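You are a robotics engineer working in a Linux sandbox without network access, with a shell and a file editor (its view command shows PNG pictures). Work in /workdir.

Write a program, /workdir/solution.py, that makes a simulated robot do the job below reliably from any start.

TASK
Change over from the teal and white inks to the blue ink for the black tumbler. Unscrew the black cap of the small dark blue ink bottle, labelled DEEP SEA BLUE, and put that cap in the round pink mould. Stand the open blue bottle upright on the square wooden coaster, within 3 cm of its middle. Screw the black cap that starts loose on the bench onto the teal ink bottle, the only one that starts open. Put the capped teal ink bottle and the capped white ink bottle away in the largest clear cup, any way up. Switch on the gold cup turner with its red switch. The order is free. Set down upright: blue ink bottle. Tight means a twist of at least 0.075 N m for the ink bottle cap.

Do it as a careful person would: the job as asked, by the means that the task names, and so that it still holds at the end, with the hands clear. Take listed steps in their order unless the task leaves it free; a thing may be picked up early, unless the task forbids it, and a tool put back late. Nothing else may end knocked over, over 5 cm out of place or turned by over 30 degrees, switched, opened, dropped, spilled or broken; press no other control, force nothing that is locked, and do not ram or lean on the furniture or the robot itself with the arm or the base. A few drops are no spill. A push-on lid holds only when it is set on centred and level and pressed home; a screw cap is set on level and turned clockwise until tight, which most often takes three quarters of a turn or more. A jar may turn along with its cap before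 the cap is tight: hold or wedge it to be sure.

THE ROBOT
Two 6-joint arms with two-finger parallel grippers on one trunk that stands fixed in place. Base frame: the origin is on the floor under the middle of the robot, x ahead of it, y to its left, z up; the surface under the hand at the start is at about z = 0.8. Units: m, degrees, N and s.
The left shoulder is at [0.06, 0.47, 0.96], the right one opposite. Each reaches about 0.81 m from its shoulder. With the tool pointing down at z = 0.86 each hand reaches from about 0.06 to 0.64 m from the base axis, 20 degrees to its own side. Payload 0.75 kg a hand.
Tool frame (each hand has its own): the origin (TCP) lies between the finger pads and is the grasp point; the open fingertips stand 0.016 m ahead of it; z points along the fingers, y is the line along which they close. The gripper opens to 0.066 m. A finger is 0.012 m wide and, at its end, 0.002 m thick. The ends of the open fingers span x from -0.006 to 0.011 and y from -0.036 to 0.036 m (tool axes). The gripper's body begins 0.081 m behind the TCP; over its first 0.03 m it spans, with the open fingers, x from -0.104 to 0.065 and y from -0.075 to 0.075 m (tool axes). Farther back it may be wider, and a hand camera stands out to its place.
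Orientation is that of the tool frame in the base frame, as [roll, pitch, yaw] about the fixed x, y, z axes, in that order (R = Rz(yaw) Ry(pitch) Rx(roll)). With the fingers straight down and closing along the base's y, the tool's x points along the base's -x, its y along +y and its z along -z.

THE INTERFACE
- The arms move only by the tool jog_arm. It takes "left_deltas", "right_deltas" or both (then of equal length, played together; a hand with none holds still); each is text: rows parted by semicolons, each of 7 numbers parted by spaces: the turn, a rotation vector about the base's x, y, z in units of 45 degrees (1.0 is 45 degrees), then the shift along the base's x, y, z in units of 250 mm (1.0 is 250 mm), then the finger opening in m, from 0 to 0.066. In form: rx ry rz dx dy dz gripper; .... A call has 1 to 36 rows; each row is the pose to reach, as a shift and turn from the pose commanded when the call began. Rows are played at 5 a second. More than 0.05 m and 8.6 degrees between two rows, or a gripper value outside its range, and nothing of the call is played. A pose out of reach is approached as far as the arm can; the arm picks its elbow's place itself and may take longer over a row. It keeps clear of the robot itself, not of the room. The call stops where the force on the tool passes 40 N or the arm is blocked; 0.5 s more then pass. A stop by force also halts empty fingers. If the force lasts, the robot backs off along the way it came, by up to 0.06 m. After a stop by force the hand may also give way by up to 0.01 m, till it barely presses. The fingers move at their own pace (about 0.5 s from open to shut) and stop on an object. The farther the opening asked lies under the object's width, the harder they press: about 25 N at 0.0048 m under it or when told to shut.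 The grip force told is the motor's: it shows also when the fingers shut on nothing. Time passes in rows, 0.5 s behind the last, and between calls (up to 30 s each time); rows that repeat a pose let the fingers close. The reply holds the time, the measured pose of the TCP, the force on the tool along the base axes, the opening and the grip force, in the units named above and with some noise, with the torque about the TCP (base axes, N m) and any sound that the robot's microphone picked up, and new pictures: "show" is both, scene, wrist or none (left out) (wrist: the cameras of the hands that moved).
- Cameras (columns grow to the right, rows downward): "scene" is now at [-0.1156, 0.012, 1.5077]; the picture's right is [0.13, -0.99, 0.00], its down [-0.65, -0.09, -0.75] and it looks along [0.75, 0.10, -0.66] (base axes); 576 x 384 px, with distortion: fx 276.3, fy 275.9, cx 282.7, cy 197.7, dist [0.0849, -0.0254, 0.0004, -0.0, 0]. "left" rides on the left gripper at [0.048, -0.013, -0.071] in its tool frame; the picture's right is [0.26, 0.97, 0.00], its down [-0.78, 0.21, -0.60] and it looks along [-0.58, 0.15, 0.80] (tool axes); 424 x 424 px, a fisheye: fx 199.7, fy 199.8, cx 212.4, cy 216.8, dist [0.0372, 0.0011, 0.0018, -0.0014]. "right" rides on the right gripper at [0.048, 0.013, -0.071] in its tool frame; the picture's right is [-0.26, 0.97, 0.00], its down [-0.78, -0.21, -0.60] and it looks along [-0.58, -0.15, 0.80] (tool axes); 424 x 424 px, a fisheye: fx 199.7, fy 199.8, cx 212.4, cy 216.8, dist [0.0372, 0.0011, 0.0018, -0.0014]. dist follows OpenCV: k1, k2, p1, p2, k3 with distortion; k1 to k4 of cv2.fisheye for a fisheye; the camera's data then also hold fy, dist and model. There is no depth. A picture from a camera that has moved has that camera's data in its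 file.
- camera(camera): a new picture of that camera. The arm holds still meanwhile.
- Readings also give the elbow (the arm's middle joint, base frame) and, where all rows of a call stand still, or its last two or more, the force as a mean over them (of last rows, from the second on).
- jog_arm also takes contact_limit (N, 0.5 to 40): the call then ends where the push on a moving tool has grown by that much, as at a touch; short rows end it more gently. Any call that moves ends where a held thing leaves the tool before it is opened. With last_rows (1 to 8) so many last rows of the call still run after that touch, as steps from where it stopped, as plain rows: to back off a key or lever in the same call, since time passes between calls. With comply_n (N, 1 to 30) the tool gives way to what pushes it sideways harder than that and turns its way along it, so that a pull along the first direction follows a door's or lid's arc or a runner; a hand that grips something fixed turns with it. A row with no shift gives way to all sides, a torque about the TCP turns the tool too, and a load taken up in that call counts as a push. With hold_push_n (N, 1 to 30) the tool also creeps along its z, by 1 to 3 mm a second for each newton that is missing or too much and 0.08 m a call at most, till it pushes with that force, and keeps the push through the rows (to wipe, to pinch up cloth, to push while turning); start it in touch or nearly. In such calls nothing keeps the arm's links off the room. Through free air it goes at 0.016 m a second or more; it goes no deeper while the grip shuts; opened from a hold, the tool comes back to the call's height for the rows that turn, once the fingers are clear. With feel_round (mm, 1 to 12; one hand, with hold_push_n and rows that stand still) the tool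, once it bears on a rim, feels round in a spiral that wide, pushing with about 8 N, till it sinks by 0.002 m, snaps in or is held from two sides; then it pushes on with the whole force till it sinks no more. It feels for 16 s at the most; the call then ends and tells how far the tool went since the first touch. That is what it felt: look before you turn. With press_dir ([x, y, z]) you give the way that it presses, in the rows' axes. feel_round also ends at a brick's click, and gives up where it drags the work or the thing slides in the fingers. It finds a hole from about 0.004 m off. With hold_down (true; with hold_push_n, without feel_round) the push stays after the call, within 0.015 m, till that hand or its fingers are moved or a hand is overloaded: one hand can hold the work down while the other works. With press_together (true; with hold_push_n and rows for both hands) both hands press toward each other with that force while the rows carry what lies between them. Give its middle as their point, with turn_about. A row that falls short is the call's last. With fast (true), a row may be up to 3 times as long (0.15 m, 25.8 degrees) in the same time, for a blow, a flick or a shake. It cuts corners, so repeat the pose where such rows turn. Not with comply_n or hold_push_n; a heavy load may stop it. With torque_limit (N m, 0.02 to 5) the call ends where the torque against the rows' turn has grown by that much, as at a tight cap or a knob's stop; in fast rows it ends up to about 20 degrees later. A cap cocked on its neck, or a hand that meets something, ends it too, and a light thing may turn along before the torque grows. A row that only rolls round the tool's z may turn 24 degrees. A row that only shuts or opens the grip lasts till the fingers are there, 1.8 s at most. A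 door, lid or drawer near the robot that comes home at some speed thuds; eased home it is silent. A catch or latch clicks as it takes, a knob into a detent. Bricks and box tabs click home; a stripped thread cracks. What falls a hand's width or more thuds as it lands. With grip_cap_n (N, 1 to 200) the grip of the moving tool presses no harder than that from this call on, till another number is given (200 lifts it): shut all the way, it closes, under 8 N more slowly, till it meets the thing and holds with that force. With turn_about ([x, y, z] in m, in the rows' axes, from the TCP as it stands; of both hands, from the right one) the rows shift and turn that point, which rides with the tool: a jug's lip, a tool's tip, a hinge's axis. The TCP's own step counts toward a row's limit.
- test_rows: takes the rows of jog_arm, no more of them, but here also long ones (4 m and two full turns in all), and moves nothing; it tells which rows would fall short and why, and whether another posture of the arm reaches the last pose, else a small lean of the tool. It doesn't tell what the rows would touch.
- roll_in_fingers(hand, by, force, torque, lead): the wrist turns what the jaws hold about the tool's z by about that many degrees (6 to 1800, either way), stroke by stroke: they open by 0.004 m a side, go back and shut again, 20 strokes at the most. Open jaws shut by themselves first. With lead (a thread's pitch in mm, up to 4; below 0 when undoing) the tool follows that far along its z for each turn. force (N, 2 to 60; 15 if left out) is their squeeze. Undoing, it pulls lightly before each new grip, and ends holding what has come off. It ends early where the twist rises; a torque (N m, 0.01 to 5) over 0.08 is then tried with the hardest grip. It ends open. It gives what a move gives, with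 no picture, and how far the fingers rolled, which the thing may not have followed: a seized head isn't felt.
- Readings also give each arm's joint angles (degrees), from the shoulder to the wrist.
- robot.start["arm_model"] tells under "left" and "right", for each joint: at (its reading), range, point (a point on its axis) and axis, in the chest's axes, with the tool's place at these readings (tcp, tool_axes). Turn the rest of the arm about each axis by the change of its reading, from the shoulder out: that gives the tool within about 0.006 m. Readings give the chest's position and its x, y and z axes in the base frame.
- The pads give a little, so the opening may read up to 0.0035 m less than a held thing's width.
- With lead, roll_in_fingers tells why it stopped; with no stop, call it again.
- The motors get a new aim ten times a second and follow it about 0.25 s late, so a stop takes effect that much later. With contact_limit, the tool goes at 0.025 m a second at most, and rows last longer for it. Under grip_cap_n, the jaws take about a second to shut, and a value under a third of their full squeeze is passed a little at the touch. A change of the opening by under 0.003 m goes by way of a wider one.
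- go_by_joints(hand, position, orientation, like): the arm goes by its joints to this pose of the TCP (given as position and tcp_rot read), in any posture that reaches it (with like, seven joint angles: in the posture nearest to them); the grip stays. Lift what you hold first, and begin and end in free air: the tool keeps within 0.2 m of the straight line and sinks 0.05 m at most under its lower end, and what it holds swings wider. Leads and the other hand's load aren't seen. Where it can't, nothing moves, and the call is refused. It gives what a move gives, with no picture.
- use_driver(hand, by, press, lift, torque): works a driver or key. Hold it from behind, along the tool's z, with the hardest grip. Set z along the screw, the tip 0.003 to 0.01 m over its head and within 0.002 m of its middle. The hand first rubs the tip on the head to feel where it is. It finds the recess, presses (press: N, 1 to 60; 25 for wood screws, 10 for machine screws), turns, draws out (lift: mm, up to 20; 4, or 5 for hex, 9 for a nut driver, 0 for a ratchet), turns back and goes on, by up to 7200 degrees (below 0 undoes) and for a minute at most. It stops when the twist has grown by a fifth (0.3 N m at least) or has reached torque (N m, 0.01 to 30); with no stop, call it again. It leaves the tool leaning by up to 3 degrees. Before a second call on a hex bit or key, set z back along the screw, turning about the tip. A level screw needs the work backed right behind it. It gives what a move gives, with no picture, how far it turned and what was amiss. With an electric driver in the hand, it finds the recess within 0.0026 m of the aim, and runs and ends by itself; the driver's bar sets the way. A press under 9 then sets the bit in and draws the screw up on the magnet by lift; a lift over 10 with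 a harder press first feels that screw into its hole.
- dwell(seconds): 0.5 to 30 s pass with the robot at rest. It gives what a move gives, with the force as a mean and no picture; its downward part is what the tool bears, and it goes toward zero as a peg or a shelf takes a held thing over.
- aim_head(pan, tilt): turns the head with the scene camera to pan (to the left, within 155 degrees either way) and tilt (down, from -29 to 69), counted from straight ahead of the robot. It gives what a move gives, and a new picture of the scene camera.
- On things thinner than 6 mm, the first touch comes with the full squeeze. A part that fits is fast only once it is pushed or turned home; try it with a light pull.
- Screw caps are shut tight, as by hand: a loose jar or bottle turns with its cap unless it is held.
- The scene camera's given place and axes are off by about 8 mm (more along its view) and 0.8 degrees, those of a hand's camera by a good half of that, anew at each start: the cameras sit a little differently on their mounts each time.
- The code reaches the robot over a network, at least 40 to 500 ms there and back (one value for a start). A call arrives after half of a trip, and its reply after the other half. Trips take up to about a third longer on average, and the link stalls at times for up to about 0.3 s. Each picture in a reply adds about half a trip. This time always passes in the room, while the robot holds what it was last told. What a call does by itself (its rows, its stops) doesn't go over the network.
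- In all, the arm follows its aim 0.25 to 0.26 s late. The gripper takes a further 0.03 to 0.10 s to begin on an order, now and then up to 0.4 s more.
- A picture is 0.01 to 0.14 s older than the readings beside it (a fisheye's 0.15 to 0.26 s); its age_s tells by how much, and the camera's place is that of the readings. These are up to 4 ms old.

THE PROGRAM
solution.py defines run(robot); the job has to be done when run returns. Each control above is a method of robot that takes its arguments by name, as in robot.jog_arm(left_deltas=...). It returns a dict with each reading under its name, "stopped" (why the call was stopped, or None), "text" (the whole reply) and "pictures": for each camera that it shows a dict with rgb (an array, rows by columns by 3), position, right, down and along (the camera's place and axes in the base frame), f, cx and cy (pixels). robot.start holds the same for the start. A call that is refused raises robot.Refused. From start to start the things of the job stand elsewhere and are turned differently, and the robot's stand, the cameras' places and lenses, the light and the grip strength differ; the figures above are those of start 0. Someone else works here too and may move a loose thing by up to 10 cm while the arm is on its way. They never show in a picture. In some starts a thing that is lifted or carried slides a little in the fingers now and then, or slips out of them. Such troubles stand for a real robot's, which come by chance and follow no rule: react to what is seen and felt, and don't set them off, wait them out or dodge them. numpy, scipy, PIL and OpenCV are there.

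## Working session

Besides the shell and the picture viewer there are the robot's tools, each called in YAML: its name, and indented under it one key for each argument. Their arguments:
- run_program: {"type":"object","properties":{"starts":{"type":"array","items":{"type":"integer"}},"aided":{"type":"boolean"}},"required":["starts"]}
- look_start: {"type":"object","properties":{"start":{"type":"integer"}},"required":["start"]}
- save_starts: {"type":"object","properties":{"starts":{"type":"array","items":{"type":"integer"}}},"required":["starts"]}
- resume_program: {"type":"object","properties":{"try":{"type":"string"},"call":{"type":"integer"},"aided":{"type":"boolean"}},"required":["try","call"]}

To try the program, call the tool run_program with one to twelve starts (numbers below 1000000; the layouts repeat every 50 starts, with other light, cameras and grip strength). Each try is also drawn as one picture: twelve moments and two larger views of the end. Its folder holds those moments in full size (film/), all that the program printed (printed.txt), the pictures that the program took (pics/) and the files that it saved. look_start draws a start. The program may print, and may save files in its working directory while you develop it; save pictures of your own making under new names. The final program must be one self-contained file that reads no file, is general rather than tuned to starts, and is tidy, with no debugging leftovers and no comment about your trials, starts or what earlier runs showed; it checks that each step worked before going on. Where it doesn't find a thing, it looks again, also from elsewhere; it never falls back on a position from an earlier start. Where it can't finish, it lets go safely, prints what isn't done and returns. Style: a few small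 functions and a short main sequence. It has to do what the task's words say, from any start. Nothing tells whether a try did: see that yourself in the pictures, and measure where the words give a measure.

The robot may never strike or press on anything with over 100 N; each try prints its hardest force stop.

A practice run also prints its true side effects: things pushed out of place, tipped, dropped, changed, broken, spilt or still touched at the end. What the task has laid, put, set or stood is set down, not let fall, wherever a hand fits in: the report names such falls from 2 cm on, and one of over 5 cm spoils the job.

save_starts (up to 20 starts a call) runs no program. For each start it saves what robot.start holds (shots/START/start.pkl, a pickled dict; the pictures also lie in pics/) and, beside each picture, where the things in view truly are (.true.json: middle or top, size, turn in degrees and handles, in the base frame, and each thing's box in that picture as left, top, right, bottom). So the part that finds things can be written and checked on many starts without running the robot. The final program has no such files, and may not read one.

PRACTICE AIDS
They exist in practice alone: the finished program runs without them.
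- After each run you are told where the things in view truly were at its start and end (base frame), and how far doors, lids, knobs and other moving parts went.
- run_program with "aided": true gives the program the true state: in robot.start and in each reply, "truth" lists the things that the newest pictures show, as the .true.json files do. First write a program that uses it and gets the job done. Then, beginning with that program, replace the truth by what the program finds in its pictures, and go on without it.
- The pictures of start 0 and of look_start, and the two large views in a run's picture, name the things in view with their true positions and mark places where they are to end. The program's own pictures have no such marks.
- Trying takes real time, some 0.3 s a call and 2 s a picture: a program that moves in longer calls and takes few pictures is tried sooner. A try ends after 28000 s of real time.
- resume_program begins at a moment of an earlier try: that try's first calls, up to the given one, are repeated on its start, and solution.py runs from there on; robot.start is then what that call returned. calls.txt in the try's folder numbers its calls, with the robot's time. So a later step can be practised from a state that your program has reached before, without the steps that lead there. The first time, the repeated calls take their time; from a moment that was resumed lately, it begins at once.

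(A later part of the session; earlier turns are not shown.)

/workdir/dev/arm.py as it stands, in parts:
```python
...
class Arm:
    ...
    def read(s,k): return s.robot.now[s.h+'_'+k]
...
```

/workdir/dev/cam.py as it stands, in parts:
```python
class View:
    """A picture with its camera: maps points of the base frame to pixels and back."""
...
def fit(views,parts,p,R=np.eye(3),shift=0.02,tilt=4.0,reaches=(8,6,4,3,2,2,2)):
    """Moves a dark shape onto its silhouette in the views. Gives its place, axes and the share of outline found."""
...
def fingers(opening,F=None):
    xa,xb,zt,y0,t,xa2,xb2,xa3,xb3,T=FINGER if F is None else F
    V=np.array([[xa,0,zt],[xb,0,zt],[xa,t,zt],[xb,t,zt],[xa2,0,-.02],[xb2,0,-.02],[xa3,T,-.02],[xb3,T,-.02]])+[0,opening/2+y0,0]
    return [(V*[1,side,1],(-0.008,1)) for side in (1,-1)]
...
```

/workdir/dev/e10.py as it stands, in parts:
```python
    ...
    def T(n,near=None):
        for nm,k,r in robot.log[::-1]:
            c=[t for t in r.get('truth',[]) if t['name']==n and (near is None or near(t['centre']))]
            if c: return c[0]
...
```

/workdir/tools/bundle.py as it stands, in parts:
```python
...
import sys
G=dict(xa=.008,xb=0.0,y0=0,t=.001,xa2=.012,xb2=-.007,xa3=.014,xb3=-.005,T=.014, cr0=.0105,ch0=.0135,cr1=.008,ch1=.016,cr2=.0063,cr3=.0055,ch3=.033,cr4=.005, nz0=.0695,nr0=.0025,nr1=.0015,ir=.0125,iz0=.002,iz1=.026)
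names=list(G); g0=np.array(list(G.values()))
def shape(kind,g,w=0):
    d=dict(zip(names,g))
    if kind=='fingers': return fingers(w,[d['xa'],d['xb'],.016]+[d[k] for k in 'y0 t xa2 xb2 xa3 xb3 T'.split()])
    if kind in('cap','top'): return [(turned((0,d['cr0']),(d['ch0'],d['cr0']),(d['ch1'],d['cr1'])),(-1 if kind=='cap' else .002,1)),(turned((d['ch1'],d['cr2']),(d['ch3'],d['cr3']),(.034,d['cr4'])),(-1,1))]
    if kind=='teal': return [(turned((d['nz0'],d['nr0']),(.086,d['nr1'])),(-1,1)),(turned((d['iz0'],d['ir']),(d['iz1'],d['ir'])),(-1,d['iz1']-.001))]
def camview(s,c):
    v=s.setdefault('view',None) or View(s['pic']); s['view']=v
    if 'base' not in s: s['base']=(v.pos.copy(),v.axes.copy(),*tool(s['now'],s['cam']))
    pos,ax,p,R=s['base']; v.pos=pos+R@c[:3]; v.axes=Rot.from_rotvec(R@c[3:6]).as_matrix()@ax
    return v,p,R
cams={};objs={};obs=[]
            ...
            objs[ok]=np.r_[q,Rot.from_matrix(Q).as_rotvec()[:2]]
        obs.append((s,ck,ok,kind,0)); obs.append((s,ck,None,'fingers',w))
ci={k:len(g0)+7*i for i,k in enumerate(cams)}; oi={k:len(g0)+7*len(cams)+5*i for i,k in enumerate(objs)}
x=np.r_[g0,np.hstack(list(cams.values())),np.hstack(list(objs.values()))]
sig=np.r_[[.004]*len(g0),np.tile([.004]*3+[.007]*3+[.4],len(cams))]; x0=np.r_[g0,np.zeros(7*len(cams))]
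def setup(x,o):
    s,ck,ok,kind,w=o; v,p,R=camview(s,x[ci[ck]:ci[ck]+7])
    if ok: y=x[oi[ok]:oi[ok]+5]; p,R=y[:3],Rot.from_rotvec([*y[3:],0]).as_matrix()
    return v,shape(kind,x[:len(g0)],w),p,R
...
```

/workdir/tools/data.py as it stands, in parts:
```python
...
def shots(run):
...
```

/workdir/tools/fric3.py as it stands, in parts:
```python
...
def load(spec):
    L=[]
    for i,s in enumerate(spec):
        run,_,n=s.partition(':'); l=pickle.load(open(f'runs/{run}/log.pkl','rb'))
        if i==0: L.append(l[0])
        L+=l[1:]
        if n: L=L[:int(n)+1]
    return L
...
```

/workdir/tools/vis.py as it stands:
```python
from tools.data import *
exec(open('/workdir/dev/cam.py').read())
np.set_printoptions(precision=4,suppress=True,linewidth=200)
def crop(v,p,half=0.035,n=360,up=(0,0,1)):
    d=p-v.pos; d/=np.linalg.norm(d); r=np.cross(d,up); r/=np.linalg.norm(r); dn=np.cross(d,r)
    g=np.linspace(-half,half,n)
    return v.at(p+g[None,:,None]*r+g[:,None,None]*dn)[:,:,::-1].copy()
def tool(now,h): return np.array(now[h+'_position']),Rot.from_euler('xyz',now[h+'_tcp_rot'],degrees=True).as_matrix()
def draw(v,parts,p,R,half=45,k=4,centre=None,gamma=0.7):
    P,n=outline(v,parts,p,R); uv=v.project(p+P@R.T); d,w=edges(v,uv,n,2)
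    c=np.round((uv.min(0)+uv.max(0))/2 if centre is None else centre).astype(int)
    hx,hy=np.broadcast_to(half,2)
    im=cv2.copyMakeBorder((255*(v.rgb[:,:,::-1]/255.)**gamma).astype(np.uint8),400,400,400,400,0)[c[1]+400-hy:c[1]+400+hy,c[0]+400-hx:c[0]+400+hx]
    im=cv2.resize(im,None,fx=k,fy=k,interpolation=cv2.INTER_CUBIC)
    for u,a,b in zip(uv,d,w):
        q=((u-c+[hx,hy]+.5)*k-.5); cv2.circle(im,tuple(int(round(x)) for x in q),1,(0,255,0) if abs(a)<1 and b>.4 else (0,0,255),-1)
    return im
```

View /workdir/view/a.png

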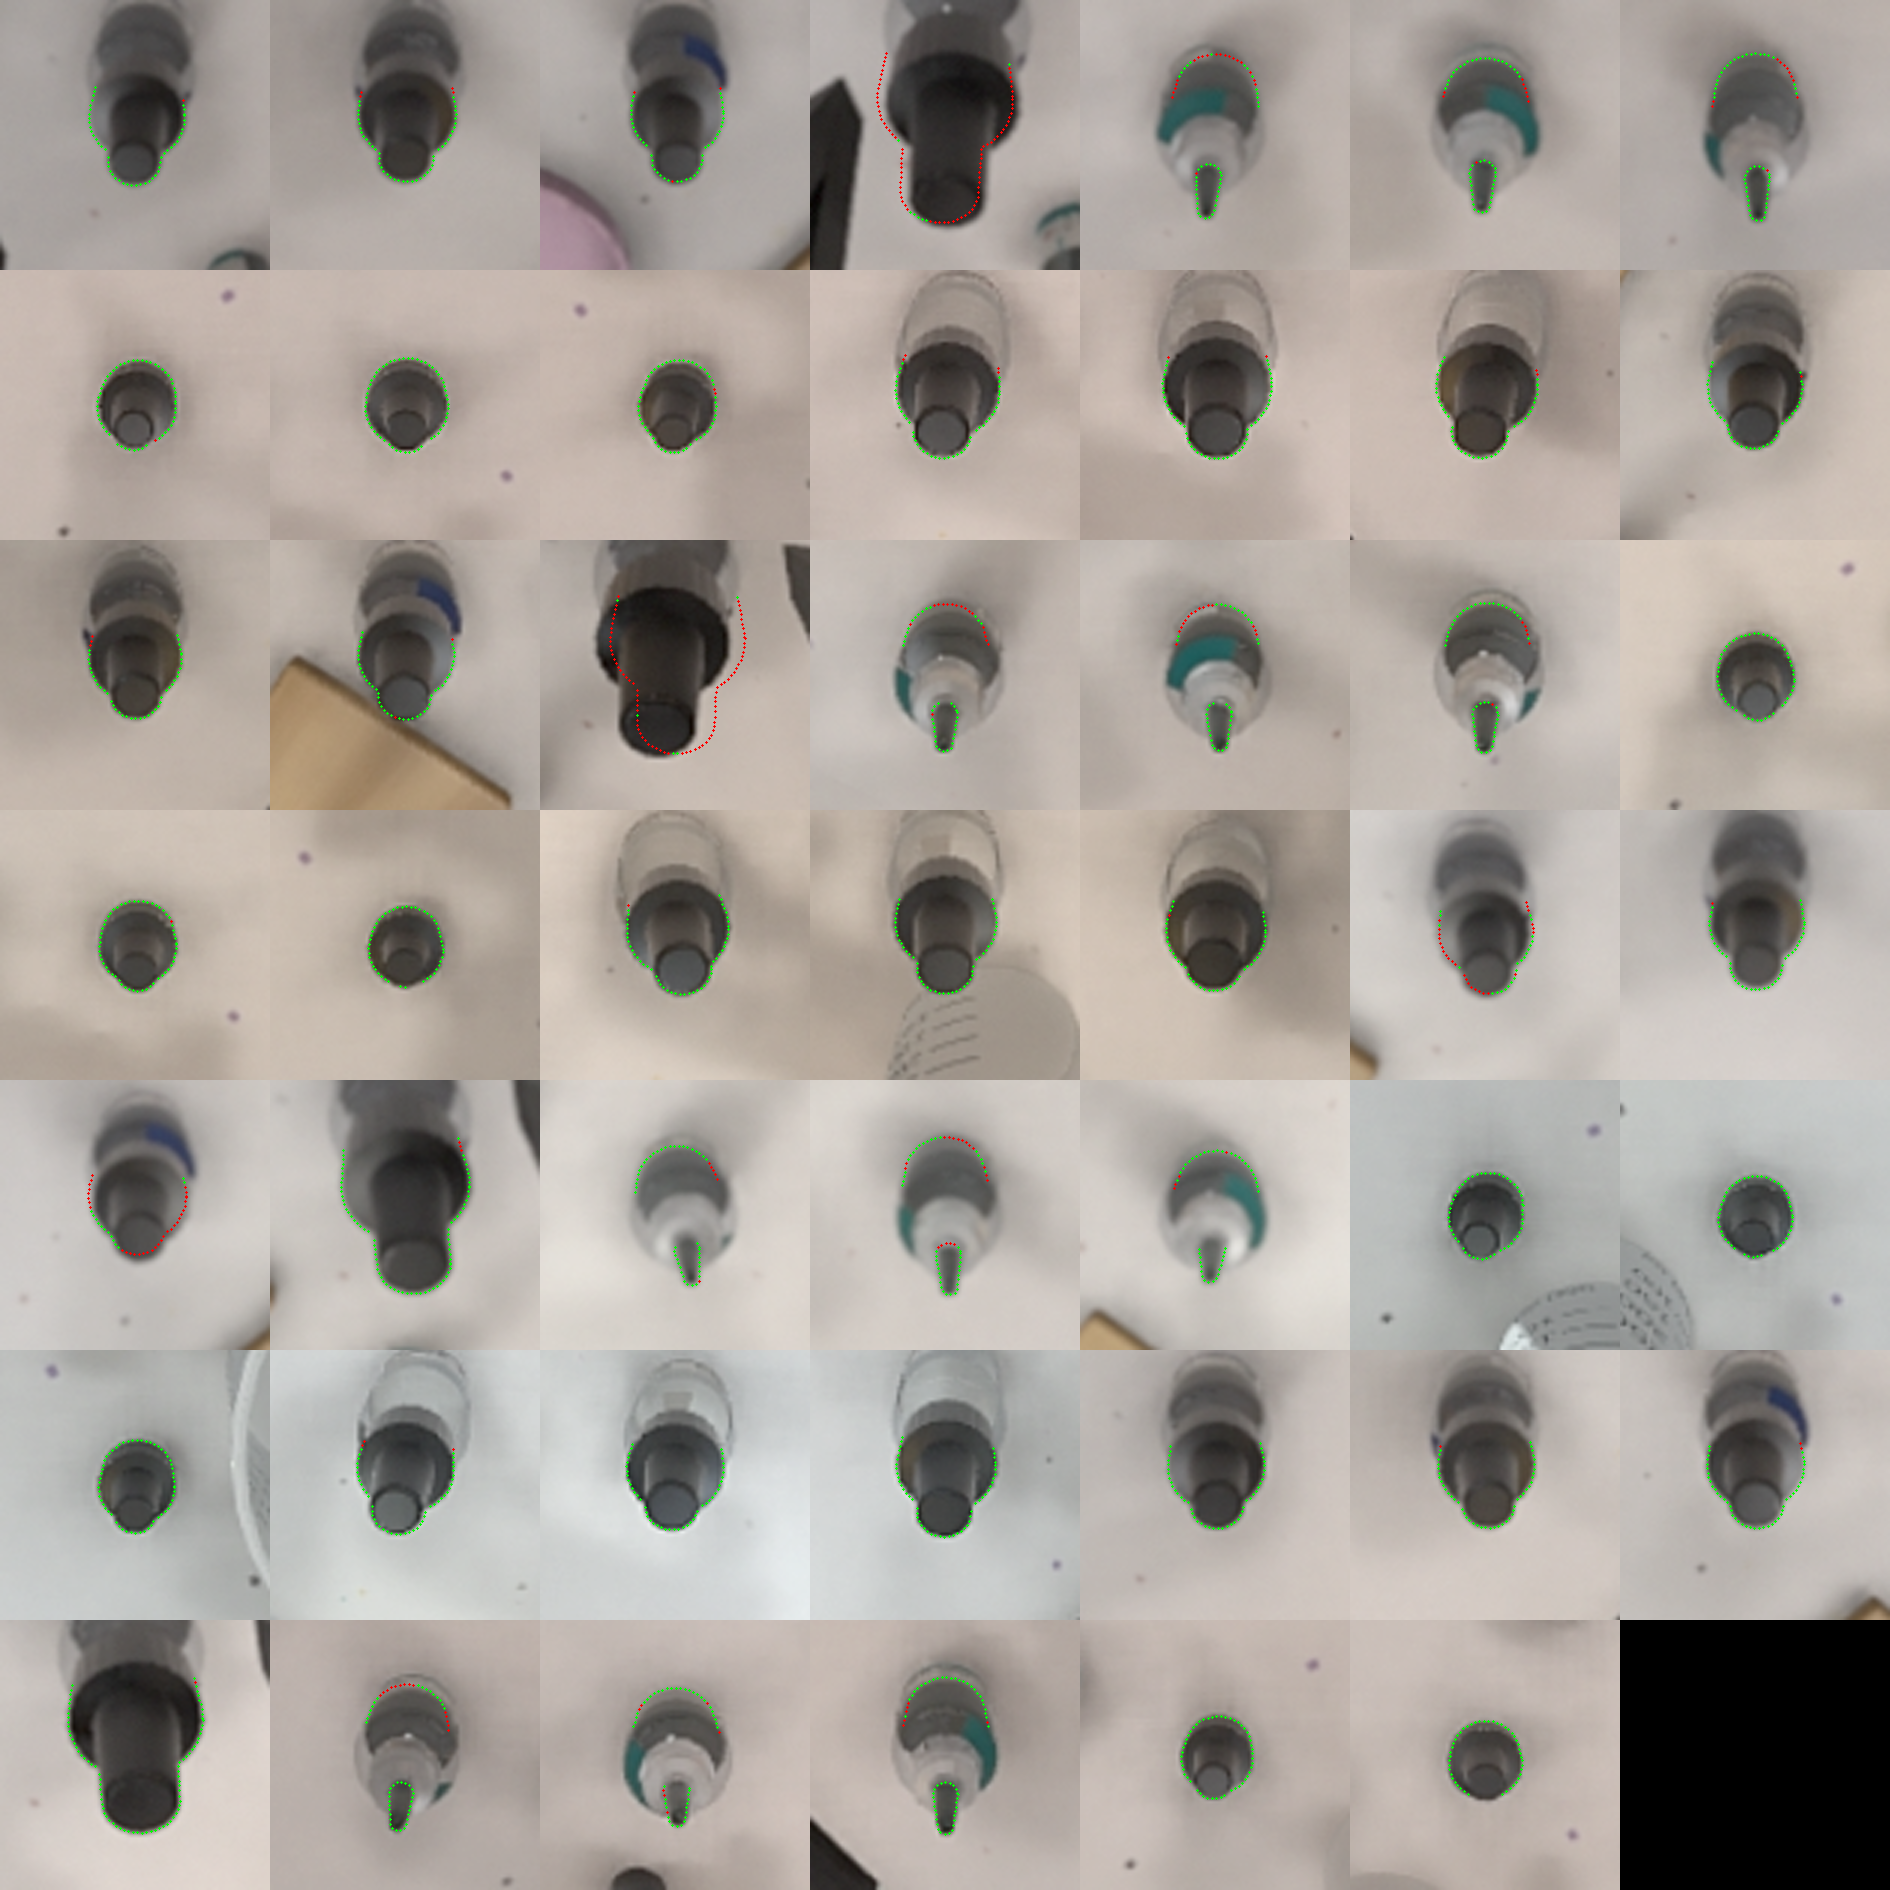

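View /workdir/view/b.png

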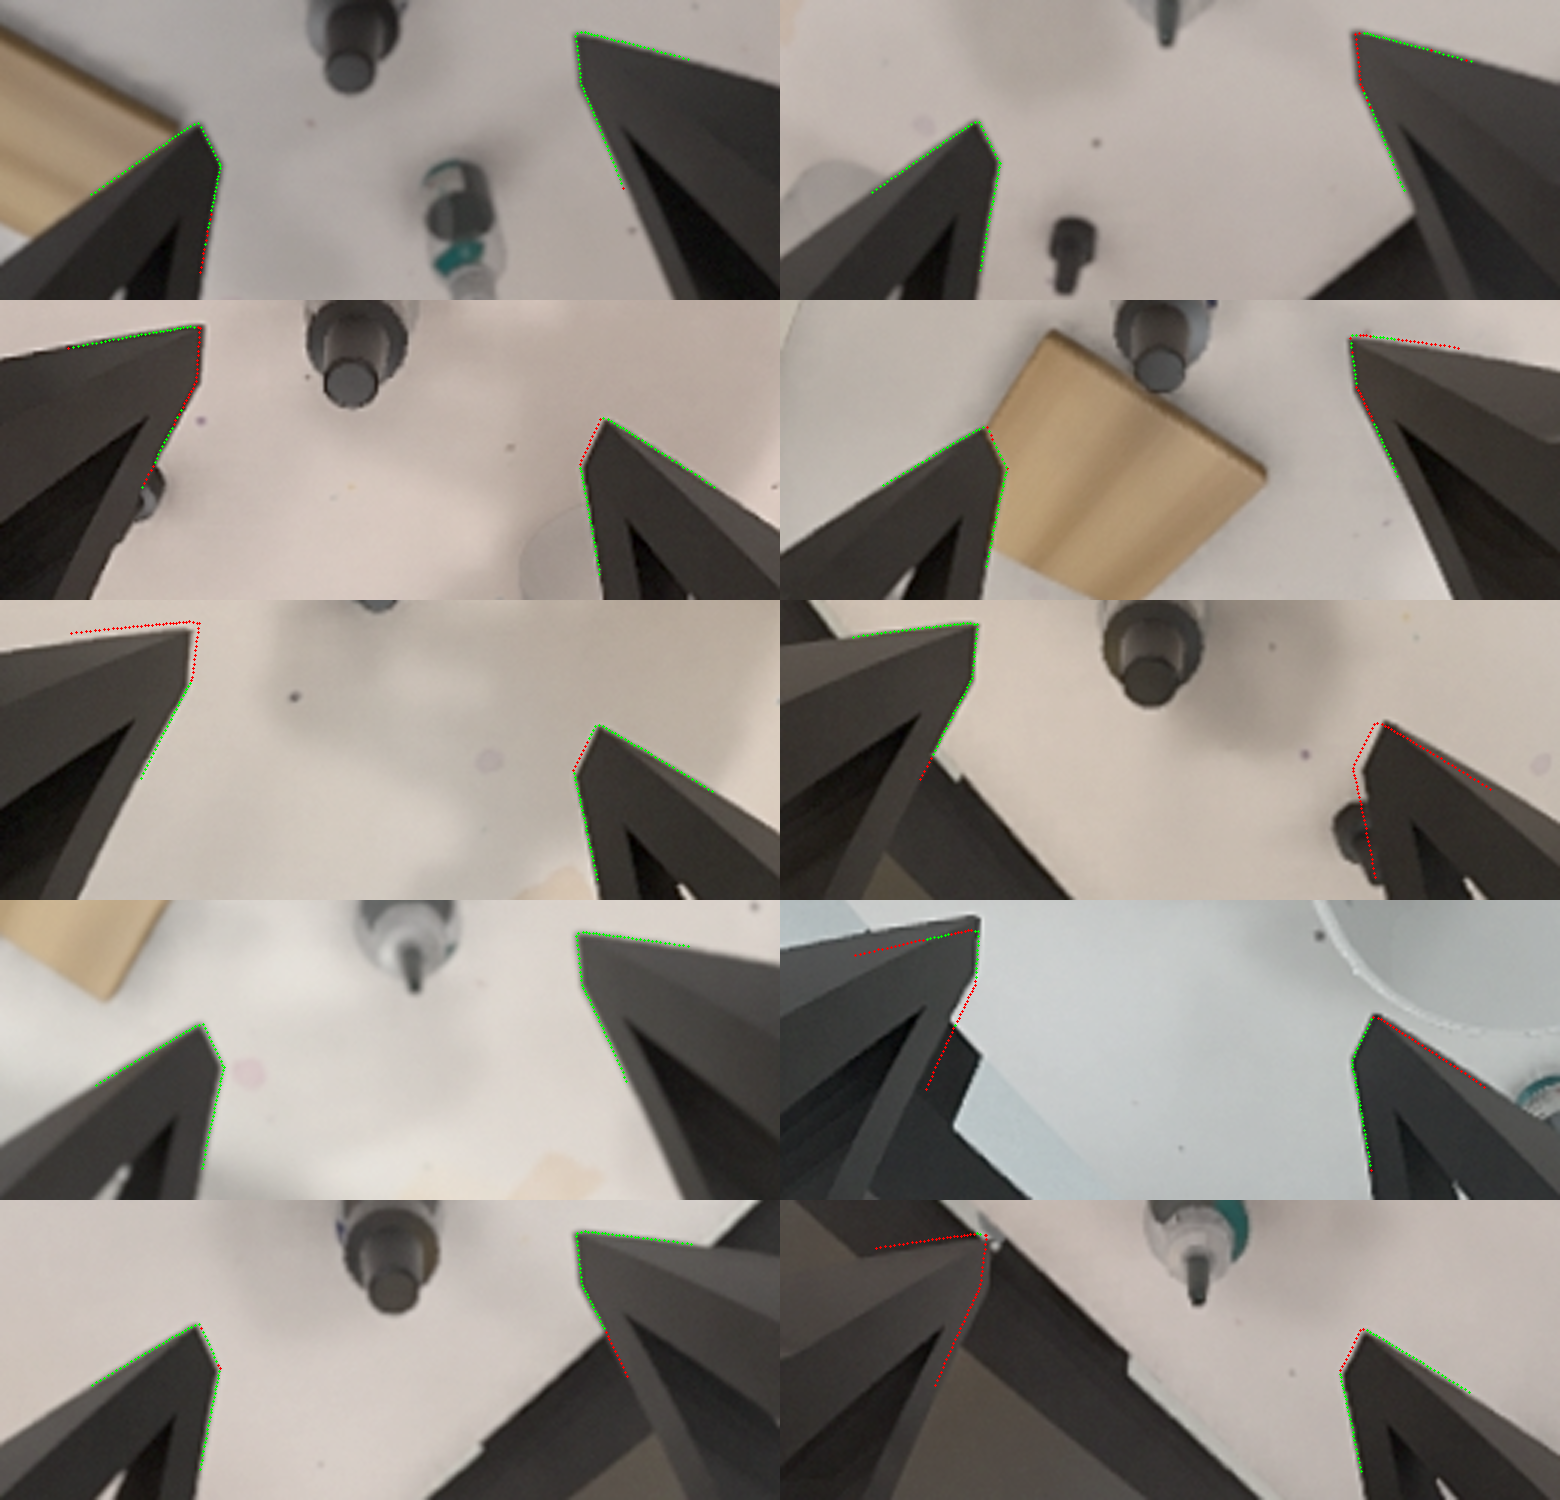

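```bash
cd /workdir && cat >> tools/vis.py <<'E'
def mount(run,h):
    st=pickle.load(open(f'/workdir/runs/{run}/log.pkl','rb'))[0][2]; v=View(st['pictures'][h]); p,R=tool(st,h)
    return (v.pos-p)@R,R.T@v.axes
def tool_of(pic,m):
    v=View(pic); R=v.axes@m[1].T
    return v.pos-R@m[0],R
E
python - <<'E'
from tools.vis import *
for run in ['012_start5','012_start12']:
    S=shots(run); M={h:mount(run,h) for h in('left','right')}
    print(M['left'][0],M['right'][0],M['left'][1].T.ravel())
    for tag,s in S.items():
        if s['cam']=='scene':continue
        p,R=tool(s['now'],s['cam']); q,Q=tool_of(s['pic'],M[s['cam']])
        print('%-10s'%tag,np.round((q-p)*1000,1),Rot.from_matrix(Q@R.T).as_rotvec(degrees=True).round(2),s['pic']['age_s'])
print(s['pic']['position'],s['pic']['right'])
E
```

```text
[ 0.0476 -0.0135 -0.071 ] [ 0.0483  0.0128 -0.0708] [ 0.2545  0.9671  0.0008 -0.7763  0.2048 -0.5961 -0.5767  0.1511  0.8029]
survey_r   [ 0.2 -0.2  0.2] [ 0.04  0.07 -0.04] 0.186
blue_hi    [ 0.2  0.2 -0.1] [ 0.06  0.   -0.01] 0.179
blue_0     [-0.2  0.2  0. ] [ 0.    0.02 -0.05] 0.192
blue_m     [-0.3  0.2  0.2] [-0.05  0.12  0.25] 0.184
blue_p     [ 0.1 -0.4  0.4] [-0.06  0.01 -0.36] 0.199
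blue_lo    [-0.2  0.2  0.2] [-0.    0.05 -0.02] 0.182
mould      [ 0.1 -0.1 -0.2] [-0.03 -0.06 -0.02] 0.197
coaster    [-0.  -0.2  0. ] [-0.02  0.04 -0.05] 0.203
teal_hi    [ 0.2 -0.   0.1] [-0.01  0.04 -0.08] 0.198
teal_0     [-0.2 -0.1  0.7] [-0.    0.13 -0.05] 0.19
teal_m     [-0.4  0.2 -0.1] [-0.01  0.1   0.26] 0.182
teal_p     [-0.1 -0.4  0.2] [-0.07 -0.   -0.35] 0.187
survey_l   [ 0.9  0.3 -0.2] [-0.03  0.04  0.07] 0.222
cap_hi     [1.  0.4 0.2] [-0.09  0.03  0.07] 0.24
cap_0      [0.9 0.  0.3] [-0.07 -0.07  0.08] 0.243
cap_m      [-0.3 -0.3 -0.1] [-0.03  0.06  0.3 ] 0.222
cap_p      [ 1.3 -1.3 -0.1] [-0.13  0.02 -0.01] 0.227
white_hi   [0.8 0.6 0.1] [-0.01 -0.05  0.05] 0.228
white_0    [1.1 0.4 0. ] [-0.07  0.03  0.04] 0.241
white_m    [-0.6 -0.3  0. ] [-0.03  0.01  0.3 ] 0.242
white_p    [ 1.6 -0.8  0.1] [-0.08  0.01 -0.3 ] 0.248
cup        [0.8 0.3 0.1] [-0.05 -0.02  0.05] 0.243
cup_p      [ 1.4 -1.   0.1] [-0.12  0.04  0.05] 0.246
switch_far [ 0.6  0.1 -0.1] [-0.06  0.07  0.05] 0.247
switch     [ 0.4  0.1 -0.5] [-0.07  0.11  0.08] 0.24
[ 0.0473 -0.0122 -0.0712] [ 0.048   0.0125 -0.0706] [ 0.2551  0.9669 -0.0007 -0.7762  0.2044 -0.5964 -0.5765  0.1527  0.8027]
survey_r   [-0.2 -0.   0.2] [ 0.04 -0.02  0.02] 0.171
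blue_hi    [-0.3  0.   0.2] [ 0.08 -0.01 -0.  ] 0.166
blue_0     [-0.3 -0.1  0.1] [ 0.07 -0.02  0.03] 0.182
blue_m     [-0.  -0.3  0.1] [0.08 0.01 0.41] 0.187
blue_p     [ 0.2 -0.   0.3] [ 0.06  0.01 -0.25] 0.171
blue_lo    [-0.2  0.   0.2] [0.06 0.02 0.03] 0.184
mould      [0.3 0.1 0.1] [0.09 0.02 0.04] 0.177
coaster    [-0.3 -0.1  0.2] [ 0.04 -0.01  0.07] 0.171
teal_hi    [-0.3 -0.   0.3] [ 0.04 -0.02  0.06] 0.178
teal_0     [-0.2 -0.2  0.2] [-0.   -0.01  0.02] 0.192
teal_m     [0.5 0.2 0.1] [ 0.19 -0.1   0.58] 0.191
teal_p     [-0.   0.2  0.1] [ 0.06  0.05 -0.32] 0.165
survey_l   [-0.3  0.6 -0.2] [ 0.01  0.07 -0.06] 0.248
cap_hi     [0.1 0.8 0. ] [0.01 0.07 0.  ] 0.244
cap_0      [-0.   0.8 -0.3] [-0.    0.07  0.04] 0.241
cap_m      [ 0.7 -0.3 -0.1] [ 0.1  -0.05  0.3 ] 0.235
cap_p      [ 1.1  1.6 -0.3] [ 0.07  0.12 -0.38] 0.253
white_hi   [0.  0.7 0.1] [-0.05  0.03 -0.04] 0.231
white_0    [-0.4  0.7 -0.3] [-0.04 -0.   -0.04] 0.248
white_m    [ 0.5 -0.1 -0.1] [ 0.08 -0.04  0.57] 0.243
white_p    [0.7 1.4 0.1] [ 0.07  0.01 -0.36] 0.237
cup        [-0.2  0.7 -0.5] [ 0.   -0.03 -0.02] 0.234
cup_p      [ 0.9  1.8 -0.1] [-0.03  0.07 -0.01] 0.236
switch_far [-0.3  0.1 -0.3] [ 0.    0.04 -0.04] 0.238
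switch     [ 0.1  0.4 -0.3] [-0.06 -0.03 -0.07] 0.236
[0.6136 0.2246 1.0301] [ 0.1824  0.9723 -0.146 ]
```

```bash
cd /workdir && sed -i 's/^FINGER=.*/FINGER=[.0076,-.0021,.016,.0005,.0014,.012,-.0086,.0157,-.005,.0141]/' dev/cam.py && python - <<'E'
from tools.vis import *
import glob
Ms={h:[] for h in('left','right')}
for run in ['012_start1','012_start5','012_start12','012_start26']:
    for tag,s in shots(run).items():
        if s['cam']=='scene' or tag[-2:] in('_m','_p'):continue
        v=View(s['pic']); p,R=tool(s['now'],s['cam']); Ms[s['cam']].append(np.r_[(v.pos-p)@R,Rot.from_matrix(R.T@v.axes).as_rotvec()])
for h in Ms: print(h,np.mean(Ms[h],0).round(5).tolist(),np.std(Ms[h],0))
for run in ['012_start5']:
    S=shots(run)
    for tag,s in S.items():
        if s['cam']=='scene':continue
        v=View(s['pic']); m=np.mean(Ms[s['cam']],0); v.pos=m[:3]; v.axes=Rot.from_rotvec(m[3:]).as_matrix()
        out=[]
        for part in fingers(.066):
            q,Q,sc=fit([v],[part],np.zeros(3),shift=[.01,.01,1e-5],tilt=0.01,reaches=(20,14,10,6,4,3,2,2)); out+= [np.round(q[:2]*1000,2),round(sc,2)]
        print('%-10s'%tag,s['now'][s['cam']+'_gripper_width'],*out)
E
```

```text
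left [0.04808, -0.01275, -0.07107, -0.54393, -0.41872, 1.26491] [0.0007 0.0007 0.0003 0.0013 0.0009 0.0008]
right [0.04805, 0.01272, -0.07085, -0.44828, -0.58283, 1.75974] [0.0002 0.0002 0.0002 0.0014 0.0012 0.0007]
survey_r   0.0657 [ 3.9  -2.02] 0.92 [4.05 3.61] 1.0
blue_hi    0.0657 [ 3.91 -2.04] 0.92 [4.05 3.59] 1.0
blue_0     0.0657 [ 3.91 -2.04] 0.92 [4.05 3.57] 1.0
blue_m     0.0657 [ 3.99 -2.22] 0.88 [4.05 3.59] 1.0
blue_p     0.0657 [ 3.93 -2.05] 0.93 [4.08 3.65] 1.0
blue_lo    0.0499 [ 4.01 -9.48] 0.84 [ 4.02 10.77] 1.0
mould      0.066 [ 3.91 -2.04] 0.93 [4.05 3.61] 1.0
coaster    0.066 [ 3.93 -2.07] 0.92 [4.05 3.6 ] 1.0
teal_hi    0.066 [ 3.91 -2.04] 0.93 [4.09 3.67] 1.0
teal_0     0.066 [ 3.92 -2.05] 0.93 [4.07 3.64] 1.0
teal_m     0.066 [ 3.93 -2.06] 0.93 [4.06 3.61] 1.0
teal_p     0.066 [ 3.92 -2.04] 0.97 [4.09 3.64] 1.0
survey_l   0.0662 [ 4.48 -2.25] 0.88 [ 4.14 -2.79] 1.0
cap_hi     0.0662 [ 4.47 -2.24] 0.89 [ 4.14 -2.79] 1.0
cap_0      0.0662 [ 4.46 -2.25] 0.89 [ 4.15 -2.79] 1.0
cap_m      0.0662 [ 4.47 -2.26] 0.85 [ 4.16 -2.79] 1.0
cap_p      0.0662 [ 4.46 -2.24] 0.88 [ 4.14 -2.8 ] 1.0
white_hi   0.0662 [ 4.46 -2.22] 0.89 [ 4.14 -2.78] 0.92
white_0    0.0662 [ 4.42 -2.22] 0.88 [ 4.14 -2.75] 0.9
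white_m    0.0662 [ 4.42 -2.15] 0.92 [ 4.16 -2.78] 1.0
white_p    0.0662 [ 4.35 -1.74] 0.78 [ 4.15 -2.76] 0.92
cup        0.0662 [ 4.5  -2.34] 0.82 [ 4.14 -2.8 ] 1.0
cup_p      0.0662 [ 4.44 -2.2 ] 0.88 [ 4.15 -2.7 ] 0.78
switch_far 0.0662 [ 4.47 -2.26] 0.87 [ 4.1  -2.82] 0.8
switch     0.0662 [ 4.44 -2.28] 0.81 [ 4.09 -2.8 ] 1.0
```

```bash
cd /workdir && python - <<'E'
from tools.vis import *
M={'left':[0.04808, -0.01275, -0.07107, -0.54393, -0.41872, 1.26491],'right':[0.04805, 0.01272, -0.07085, -0.44828, -0.58283, 1.75974]}
for run in ['012_start1','012_start5','012_start12','012_start26']:
    print(run)
    for tag,s in shots(run).items():
        if s['cam']!='left' or tag[:4] not in('cap_','whit'):continue
        m=np.array(M[s['cam']]); q,Q=tool_of(s['pic'],(m[:3],Rot.from_rotvec(m[3:]).as_matrix())); p,R=tool(s['now'],s['cam'])
        print('  %-10s'%tag,np.round((q-p)*1000,1),np.round((q-p)@R*1000,1),Rot.from_matrix(Q@R.T).as_rotvec(degrees=True).round(2))
E
```

```text
012_start1
  cap_hi     [-0.7  0.6 -0. ] [ 0.9 -0.2  0. ] [-0.05 -0.12 -0.08]
  cap_0      [-1.1  1.   0.3] [ 1.5 -0.3 -0.3] [ 0.06 -0.05 -0.03]
  cap_m      [-1.   1.  -0.1] [0.2 1.4 0.1] [ 0.05 -0.09  0.25]
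  cap_p      [-0.9  1.3  0.1] [ 0.  -1.6 -0.1] [-0.   -0.04 -0.42]
  white_hi   [-0.8  0.9  0. ] [ 1.2  0.1 -0. ] [ 0.01 -0.11  0.01]
  white_0    [-0.9  1.1 -0.1] [1.4 0.2 0.1] [ 0.01 -0.02 -0.03]
  white_m    [-0.8  1.1  0. ] [-0.3  1.3 -0. ] [-0.02 -0.08  0.31]
  white_p    [-0.9  1.1 -0.3] [ 0.2 -1.4  0.3] [ 0.06 -0.06 -0.22]
012_start5
  cap_hi     [ 0.5 -0.5  0.1] [-0.7  0.2 -0.1] [-0.1   0.1   0.03]
  cap_0      [ 0.4 -0.8  0.2] [-0.9 -0.1 -0.2] [-0.08 -0.    0.04]
  cap_m      [ 0.6 -0.8 -0.2] [-0.1 -1.   0.2] [-0.1   0.05  0.25]
  cap_p      [ 0.5 -0.8 -0.2] [-0.1  0.9  0.2] [-0.06  0.03 -0.05]
  white_hi   [ 0.5 -0.3 -0. ] [-0.6  0.2  0. ] [-0.03  0.02  0.  ]
  white_0    [ 0.8 -0.6 -0.1] [-1.   0.2  0.1] [-0.09  0.1  -0.01]
  white_m    [ 0.4 -0.6 -0.1] [ 0.1 -0.7  0.1] [-0.1  -0.01  0.25]
  white_p    [ 0.7 -0.5 -0. ] [0.2 0.8 0. ] [-0.01  0.03 -0.35]
012_start12
  cap_hi     [1.1 0.5 0.1] [-0.2  1.2 -0.1] [ 0.05  0.07 -0.01]
  cap_0      [ 0.9  0.5 -0.2] [-0.2  1.1  0.2] [0.04 0.08 0.03]
  cap_m      [ 0.9  0.7 -0. ] [-1.1 -0.   0.1] [ 0.09 -0.01  0.29]
  cap_p      [ 0.8  0.6 -0.2] [1.  0.1 0.2] [ 0.07  0.08 -0.4 ]
  white_hi   [1.  0.6 0.1] [-0.3  1.2 -0.1] [-0.01  0.04 -0.05]
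  white_0    [ 0.6  0.6 -0.2] [-0.   0.8  0.2] [-0.    0.01 -0.05]
  white_m    [ 0.6  0.9 -0. ] [-1.   0.2  0.1] [0.07 0.   0.55]
  white_p    [0.7 0.4 0.2] [ 0.7  0.2 -0.2] [ 0.08 -0.03 -0.37]
012_start26
  cap_hi     [-0.5 -0.5 -0.3] [-0.1 -0.7  0.3] [ 0.02 -0.09  0.04]
  cap_0      [-0.4 -0.7  0.1] [-0.3 -0.7 -0.1] [ 0.05 -0.05  0.03]
  cap_m      [-0.  -0.8  0.1] [ 0.5 -0.7 -0.1] [ 0.03 -0.1   0.44]
  cap_p      [-0.6 -0.3 -0.3] [-0.6 -0.2  0.3] [ 0.04 -0.09 -0.15]
  white_hi   [-0.9 -0.7 -0. ] [ 0.2 -1.2  0. ] [ 0.03 -0.    0.01]
  white_0    [-0.6 -0.7 -0.2] [-0.1 -0.9  0.2] [ 0.09 -0.05  0.03]
  white_m    [-0.5 -0.7 -0.4] [ 0.8 -0.1  0.4] [ 0.01 -0.08  0.3 ]
  white_p    [-0.5 -0.7 -0.2] [-0.9  0.1  0.2] [ 0.02 -0.1  -0.16]
```

```bash
cd /workdir && python - <<'E'
s=open('tools/bundle.py').read()
s=s.replace("""    if 'base' not in s: s['base']=(v.pos.copy(),v.axes.copy(),*tool(s['now'],s['cam']))""",
"""    if 'base' not in s:
        m=np.array(MOUNT[s['cam']]); p,_=tool(s['now'],s['cam']); R=v.axes@Rot.from_rotvec(m[3:]).as_matrix().T
        s['base']=(p+R@m[:3],v.axes.copy(),p,R)""")
s=s.replace("obs.append((s,ck,ok,kind,0)); obs.append((s,ck,None,'fingers',w))","obs.append((s,ck,None,'fingers',w))\n        if k!='lo': obs.append((s,ck,ok,kind,0))")
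s=s.replace("xa=.008,xb=0.0,y0=0,t=.001,xa2=.012,xb2=-.007,xa3=.014,xb3=-.005,T=.014","xa=.0076,xb=-.002,y0=0,t=.0014,xa2=.012,xb2=-.0086,xa3=.0157,xb3=-.005,T=.014")
s=s.replace("(-1 if kind=='cap' else .002,1)","(-1,1)")
open('tools/bundle.py','w').write(s)
open('tools/vis.py','a').write("MOUNT={'left':[0.04808, -0.01275, -0.07107, -0.54393, -0.41872, 1.26491],'right':[0.04805, 0.01272, -0.07085, -0.44828, -0.58283, 1.75974]}\n")
E
time python -m tools.bundle 012_start1 012_start5 012_start12 012_start26 | tail -n 31
```

```text
6 0.15523955589615687
4 0.15074013865280894
3 0.14657434096261124
2 0.13671315167741138
2 0.13499935177741484
2 0.13206825051361423
xa=8.73(0.19), xb=-1.16(0.18), y0=0.70(0.18), t=1.11(0.17), xa2=12.00(4.00), xb2=-8.45(0.24), xa3=17.22(0.32), xb3=-5.00(4.00), T=12.37(0.71), cr0=10.90(0.12), ch0=13.31(0.45), cr1=8.00(4.00), ch1=15.98(4.00), cr2=5.88(1.36), cr3=5.15(0.11), ch3=34.62(0.48), cr4=5.00(4.00), nz0=69.48(0.63), nr0=2.88(0.12), nr1=1.61(0.15), ir=13.64(0.21), iz0=8.31(1.63), iz1=26.01(4.00)
('012_start1', 'right') [ 6.   1.5 -3.3] [-0.86  0.28 -0.22] -0.03
('012_start1', 'left') [0.1 5.  0.8] [-0.09  0.66 -0.28] 0.24
('012_start5', 'right') [ 1.   0.  -9.5] [-0.27 -0.05 -0.08] 0.03
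('012_start5', 'left') [-3.8  3.4  1. ] [0.44 0.28 0.32] 0.2
('012_start12', 'right') [-0.3  0.2 -7. ] [-0.24  0.09 -0.39] -0.22
('012_start12', 'left') [ 0.8  4.  -0.5] [-0.01  0.3  -0.66] 0.23
('012_start26', 'right') [-1.  -2.4 -6.7] [-0.21 -0.13  0.13] 0.05
('012_start26', 'left') [ 1.2 -1.4 -5.6] [ 0.38 -0.05 -0.09] 0.21
('012_start1', 'blue') [ 4.3 -7.  -2.2] [-1.4 -0.7]
('012_start1', 'teal') [ 3.5 -7.6 -2.7] [-1.6  0.2]
('012_start1', 'cap') [ -5.8 -14.1   0.2] [-4.1  0.2]
('012_start1', 'white') [ -4.1 -11.    0.1] [-3.8 -0.1]
('012_start5', 'blue') [-4.9  2.6 -1.3] [1.9 2. ]
('012_start5', 'teal') [-4.5  3.9 -1.2] [1.8 1.2]
('012_start5', 'cap') [-8.7  0.8 -3.2] [-1.6  3.6]
('012_start5', 'white') [-6.8  0.2 -1.9] [-2.1  3.3]
('012_start12', 'blue') [ 2.   5.4 -2.3] [ 0.1 -2. ]
('012_start12', 'teal') [ 4.8  5.1 -2.6] [ 0.  -2.8]
('012_start12', 'cap') [ 9.4  4.2 -6.5] [ 3.3 -4. ]
('012_start12', 'white') [ 7.   3.3 -4.2] [ 3.7 -3.3]
('012_start26', 'blue') [-1.   1.5 -1.4] [0.4 0.2]
('012_start26', 'teal') [  5.2 -10.6  -2.3] [-1.3 -2.6]
('012_start26', 'cap') [ 6.4 -7.6 -4.7] [ 0.3 -3.6]
('012_start26', 'white') [ 5.  -4.7 -2.4] [ 0.6 -3.1]
real	0m29.404s
user	0m22.715s
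sys	0m0.282s
```

```bash
cd /workdir && python - <<'E'
s=open('tools/bundle.py').read()
s=s.replace("def setup(x,o):","for n,v in dict(cr0=.00003,y0=.00003,ch3=.0002).items(): sig[names.index(n)]=v\ndef setup(x,o):")
open('tools/bundle.py','w').write(s)
E
time python -m tools.bundle 012_start1 012_start5 012_start12 012_start26 | tail -n 26; python - <<'E'
import json
print([t for t in json.load(open('/workdir/shots/0/pics/000_scene.true.json'))] if False else '')
E
ls shots/0 shots/0/pics
```

```text
2 0.13781453452134912
xa=8.28(0.15), xb=-1.27(0.17), y0=0.01(0.03), t=1.23(0.15), xa2=12.00(4.00), xb2=-8.67(0.23), xa3=16.68(0.29), xb3=-5.00(4.00), T=12.93(0.70), cr0=10.51(0.03), ch0=12.92(0.35), cr1=8.00(4.00), ch1=15.98(4.00), cr2=5.41(1.65), cr3=5.06(0.09), ch3=33.08(0.19), cr4=4.71(0.16), nz0=69.71(0.59), nr0=2.77(0.10), nr1=1.52(0.13), ir=12.89(0.17), iz0=6.20(1.56), iz1=26.00(4.00)
('012_start1', 'right') [ 4.8  1.2 -1.2] [-0.81  0.15 -0.26] 0.05
('012_start1', 'left') [-1.   5.1  2.8] [-0.14  0.56 -0.28] 0.34
('012_start5', 'right') [-0.   0.2 -7. ] [-0.07 -0.24 -0.01] 0.17
('012_start5', 'left') [-4.9  3.5  2.9] [0.4  0.2  0.33] 0.31
('012_start12', 'right') [-1.5  0.  -4.9] [-0.19  0.07 -0.4 ] -0.14
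('012_start12', 'left') [-0.3  4.2  1.5] [-0.06  0.22 -0.66] 0.33
('012_start26', 'right') [-2.2 -2.6 -4.6] [-0.2  -0.17  0.1 ] 0.11
('012_start26', 'left') [ 0.  -1.2 -3.5] [ 0.34 -0.08 -0.07] 0.32
('012_start1', 'blue') [ 4.1 -6.8 -0.4] [-1.5 -0.6]
('012_start1', 'teal') [ 3.  -6.7 -1.9] [-1.1  0.4]
('012_start1', 'cap') [ -5.5 -13.7   3.4] [-4.1  0. ]
('012_start1', 'white') [ -3.9 -10.7   1.9] [-3.8 -0.1]
('012_start5', 'blue') [-4.7  2.6  0.6] [2.1 1.9]
('012_start5', 'teal') [-4.5  2.7 -0.7] [0.9 1.2]
('012_start5', 'cap') [-8.5  0.8  0.1] [-1.6  3.7]
('012_start5', 'white') [-6.7  0.1 -0. ] [-2.1  3.4]
('012_start12', 'blue') [ 1.9  5.3 -0.5] [ 0.2 -2. ]
('012_start12', 'teal') [ 5.3  4.8 -1.8] [-0.1 -3.2]
('012_start12', 'cap') [ 9.1  4.  -3.2] [ 3.3 -3.9]
('012_start12', 'white') [ 6.8  3.3 -2.4] [ 3.7 -3.2]
('012_start26', 'blue') [-1.   1.5  0.6] [0.4 0.2]
('012_start26', 'teal') [  5.5 -10.6  -1.5] [-1.4 -2.8]
('012_start26', 'cap') [ 6.3 -7.4 -1.7] [ 0.4 -3.6]
('012_start26', 'white') [ 4.9 -4.6 -0.7] [ 0.5 -3.1]

shots/0:
pics
start.pkl

shots/0/pics:
000_left.json
000_left.png
000_left.true.json
000_right.json
000_right.png
000_right.true.json
000_scene.json
000_scene.png
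000_scene.true.json
real	0m35.591s
user	0m24.400s
sys	0m0.409s
```

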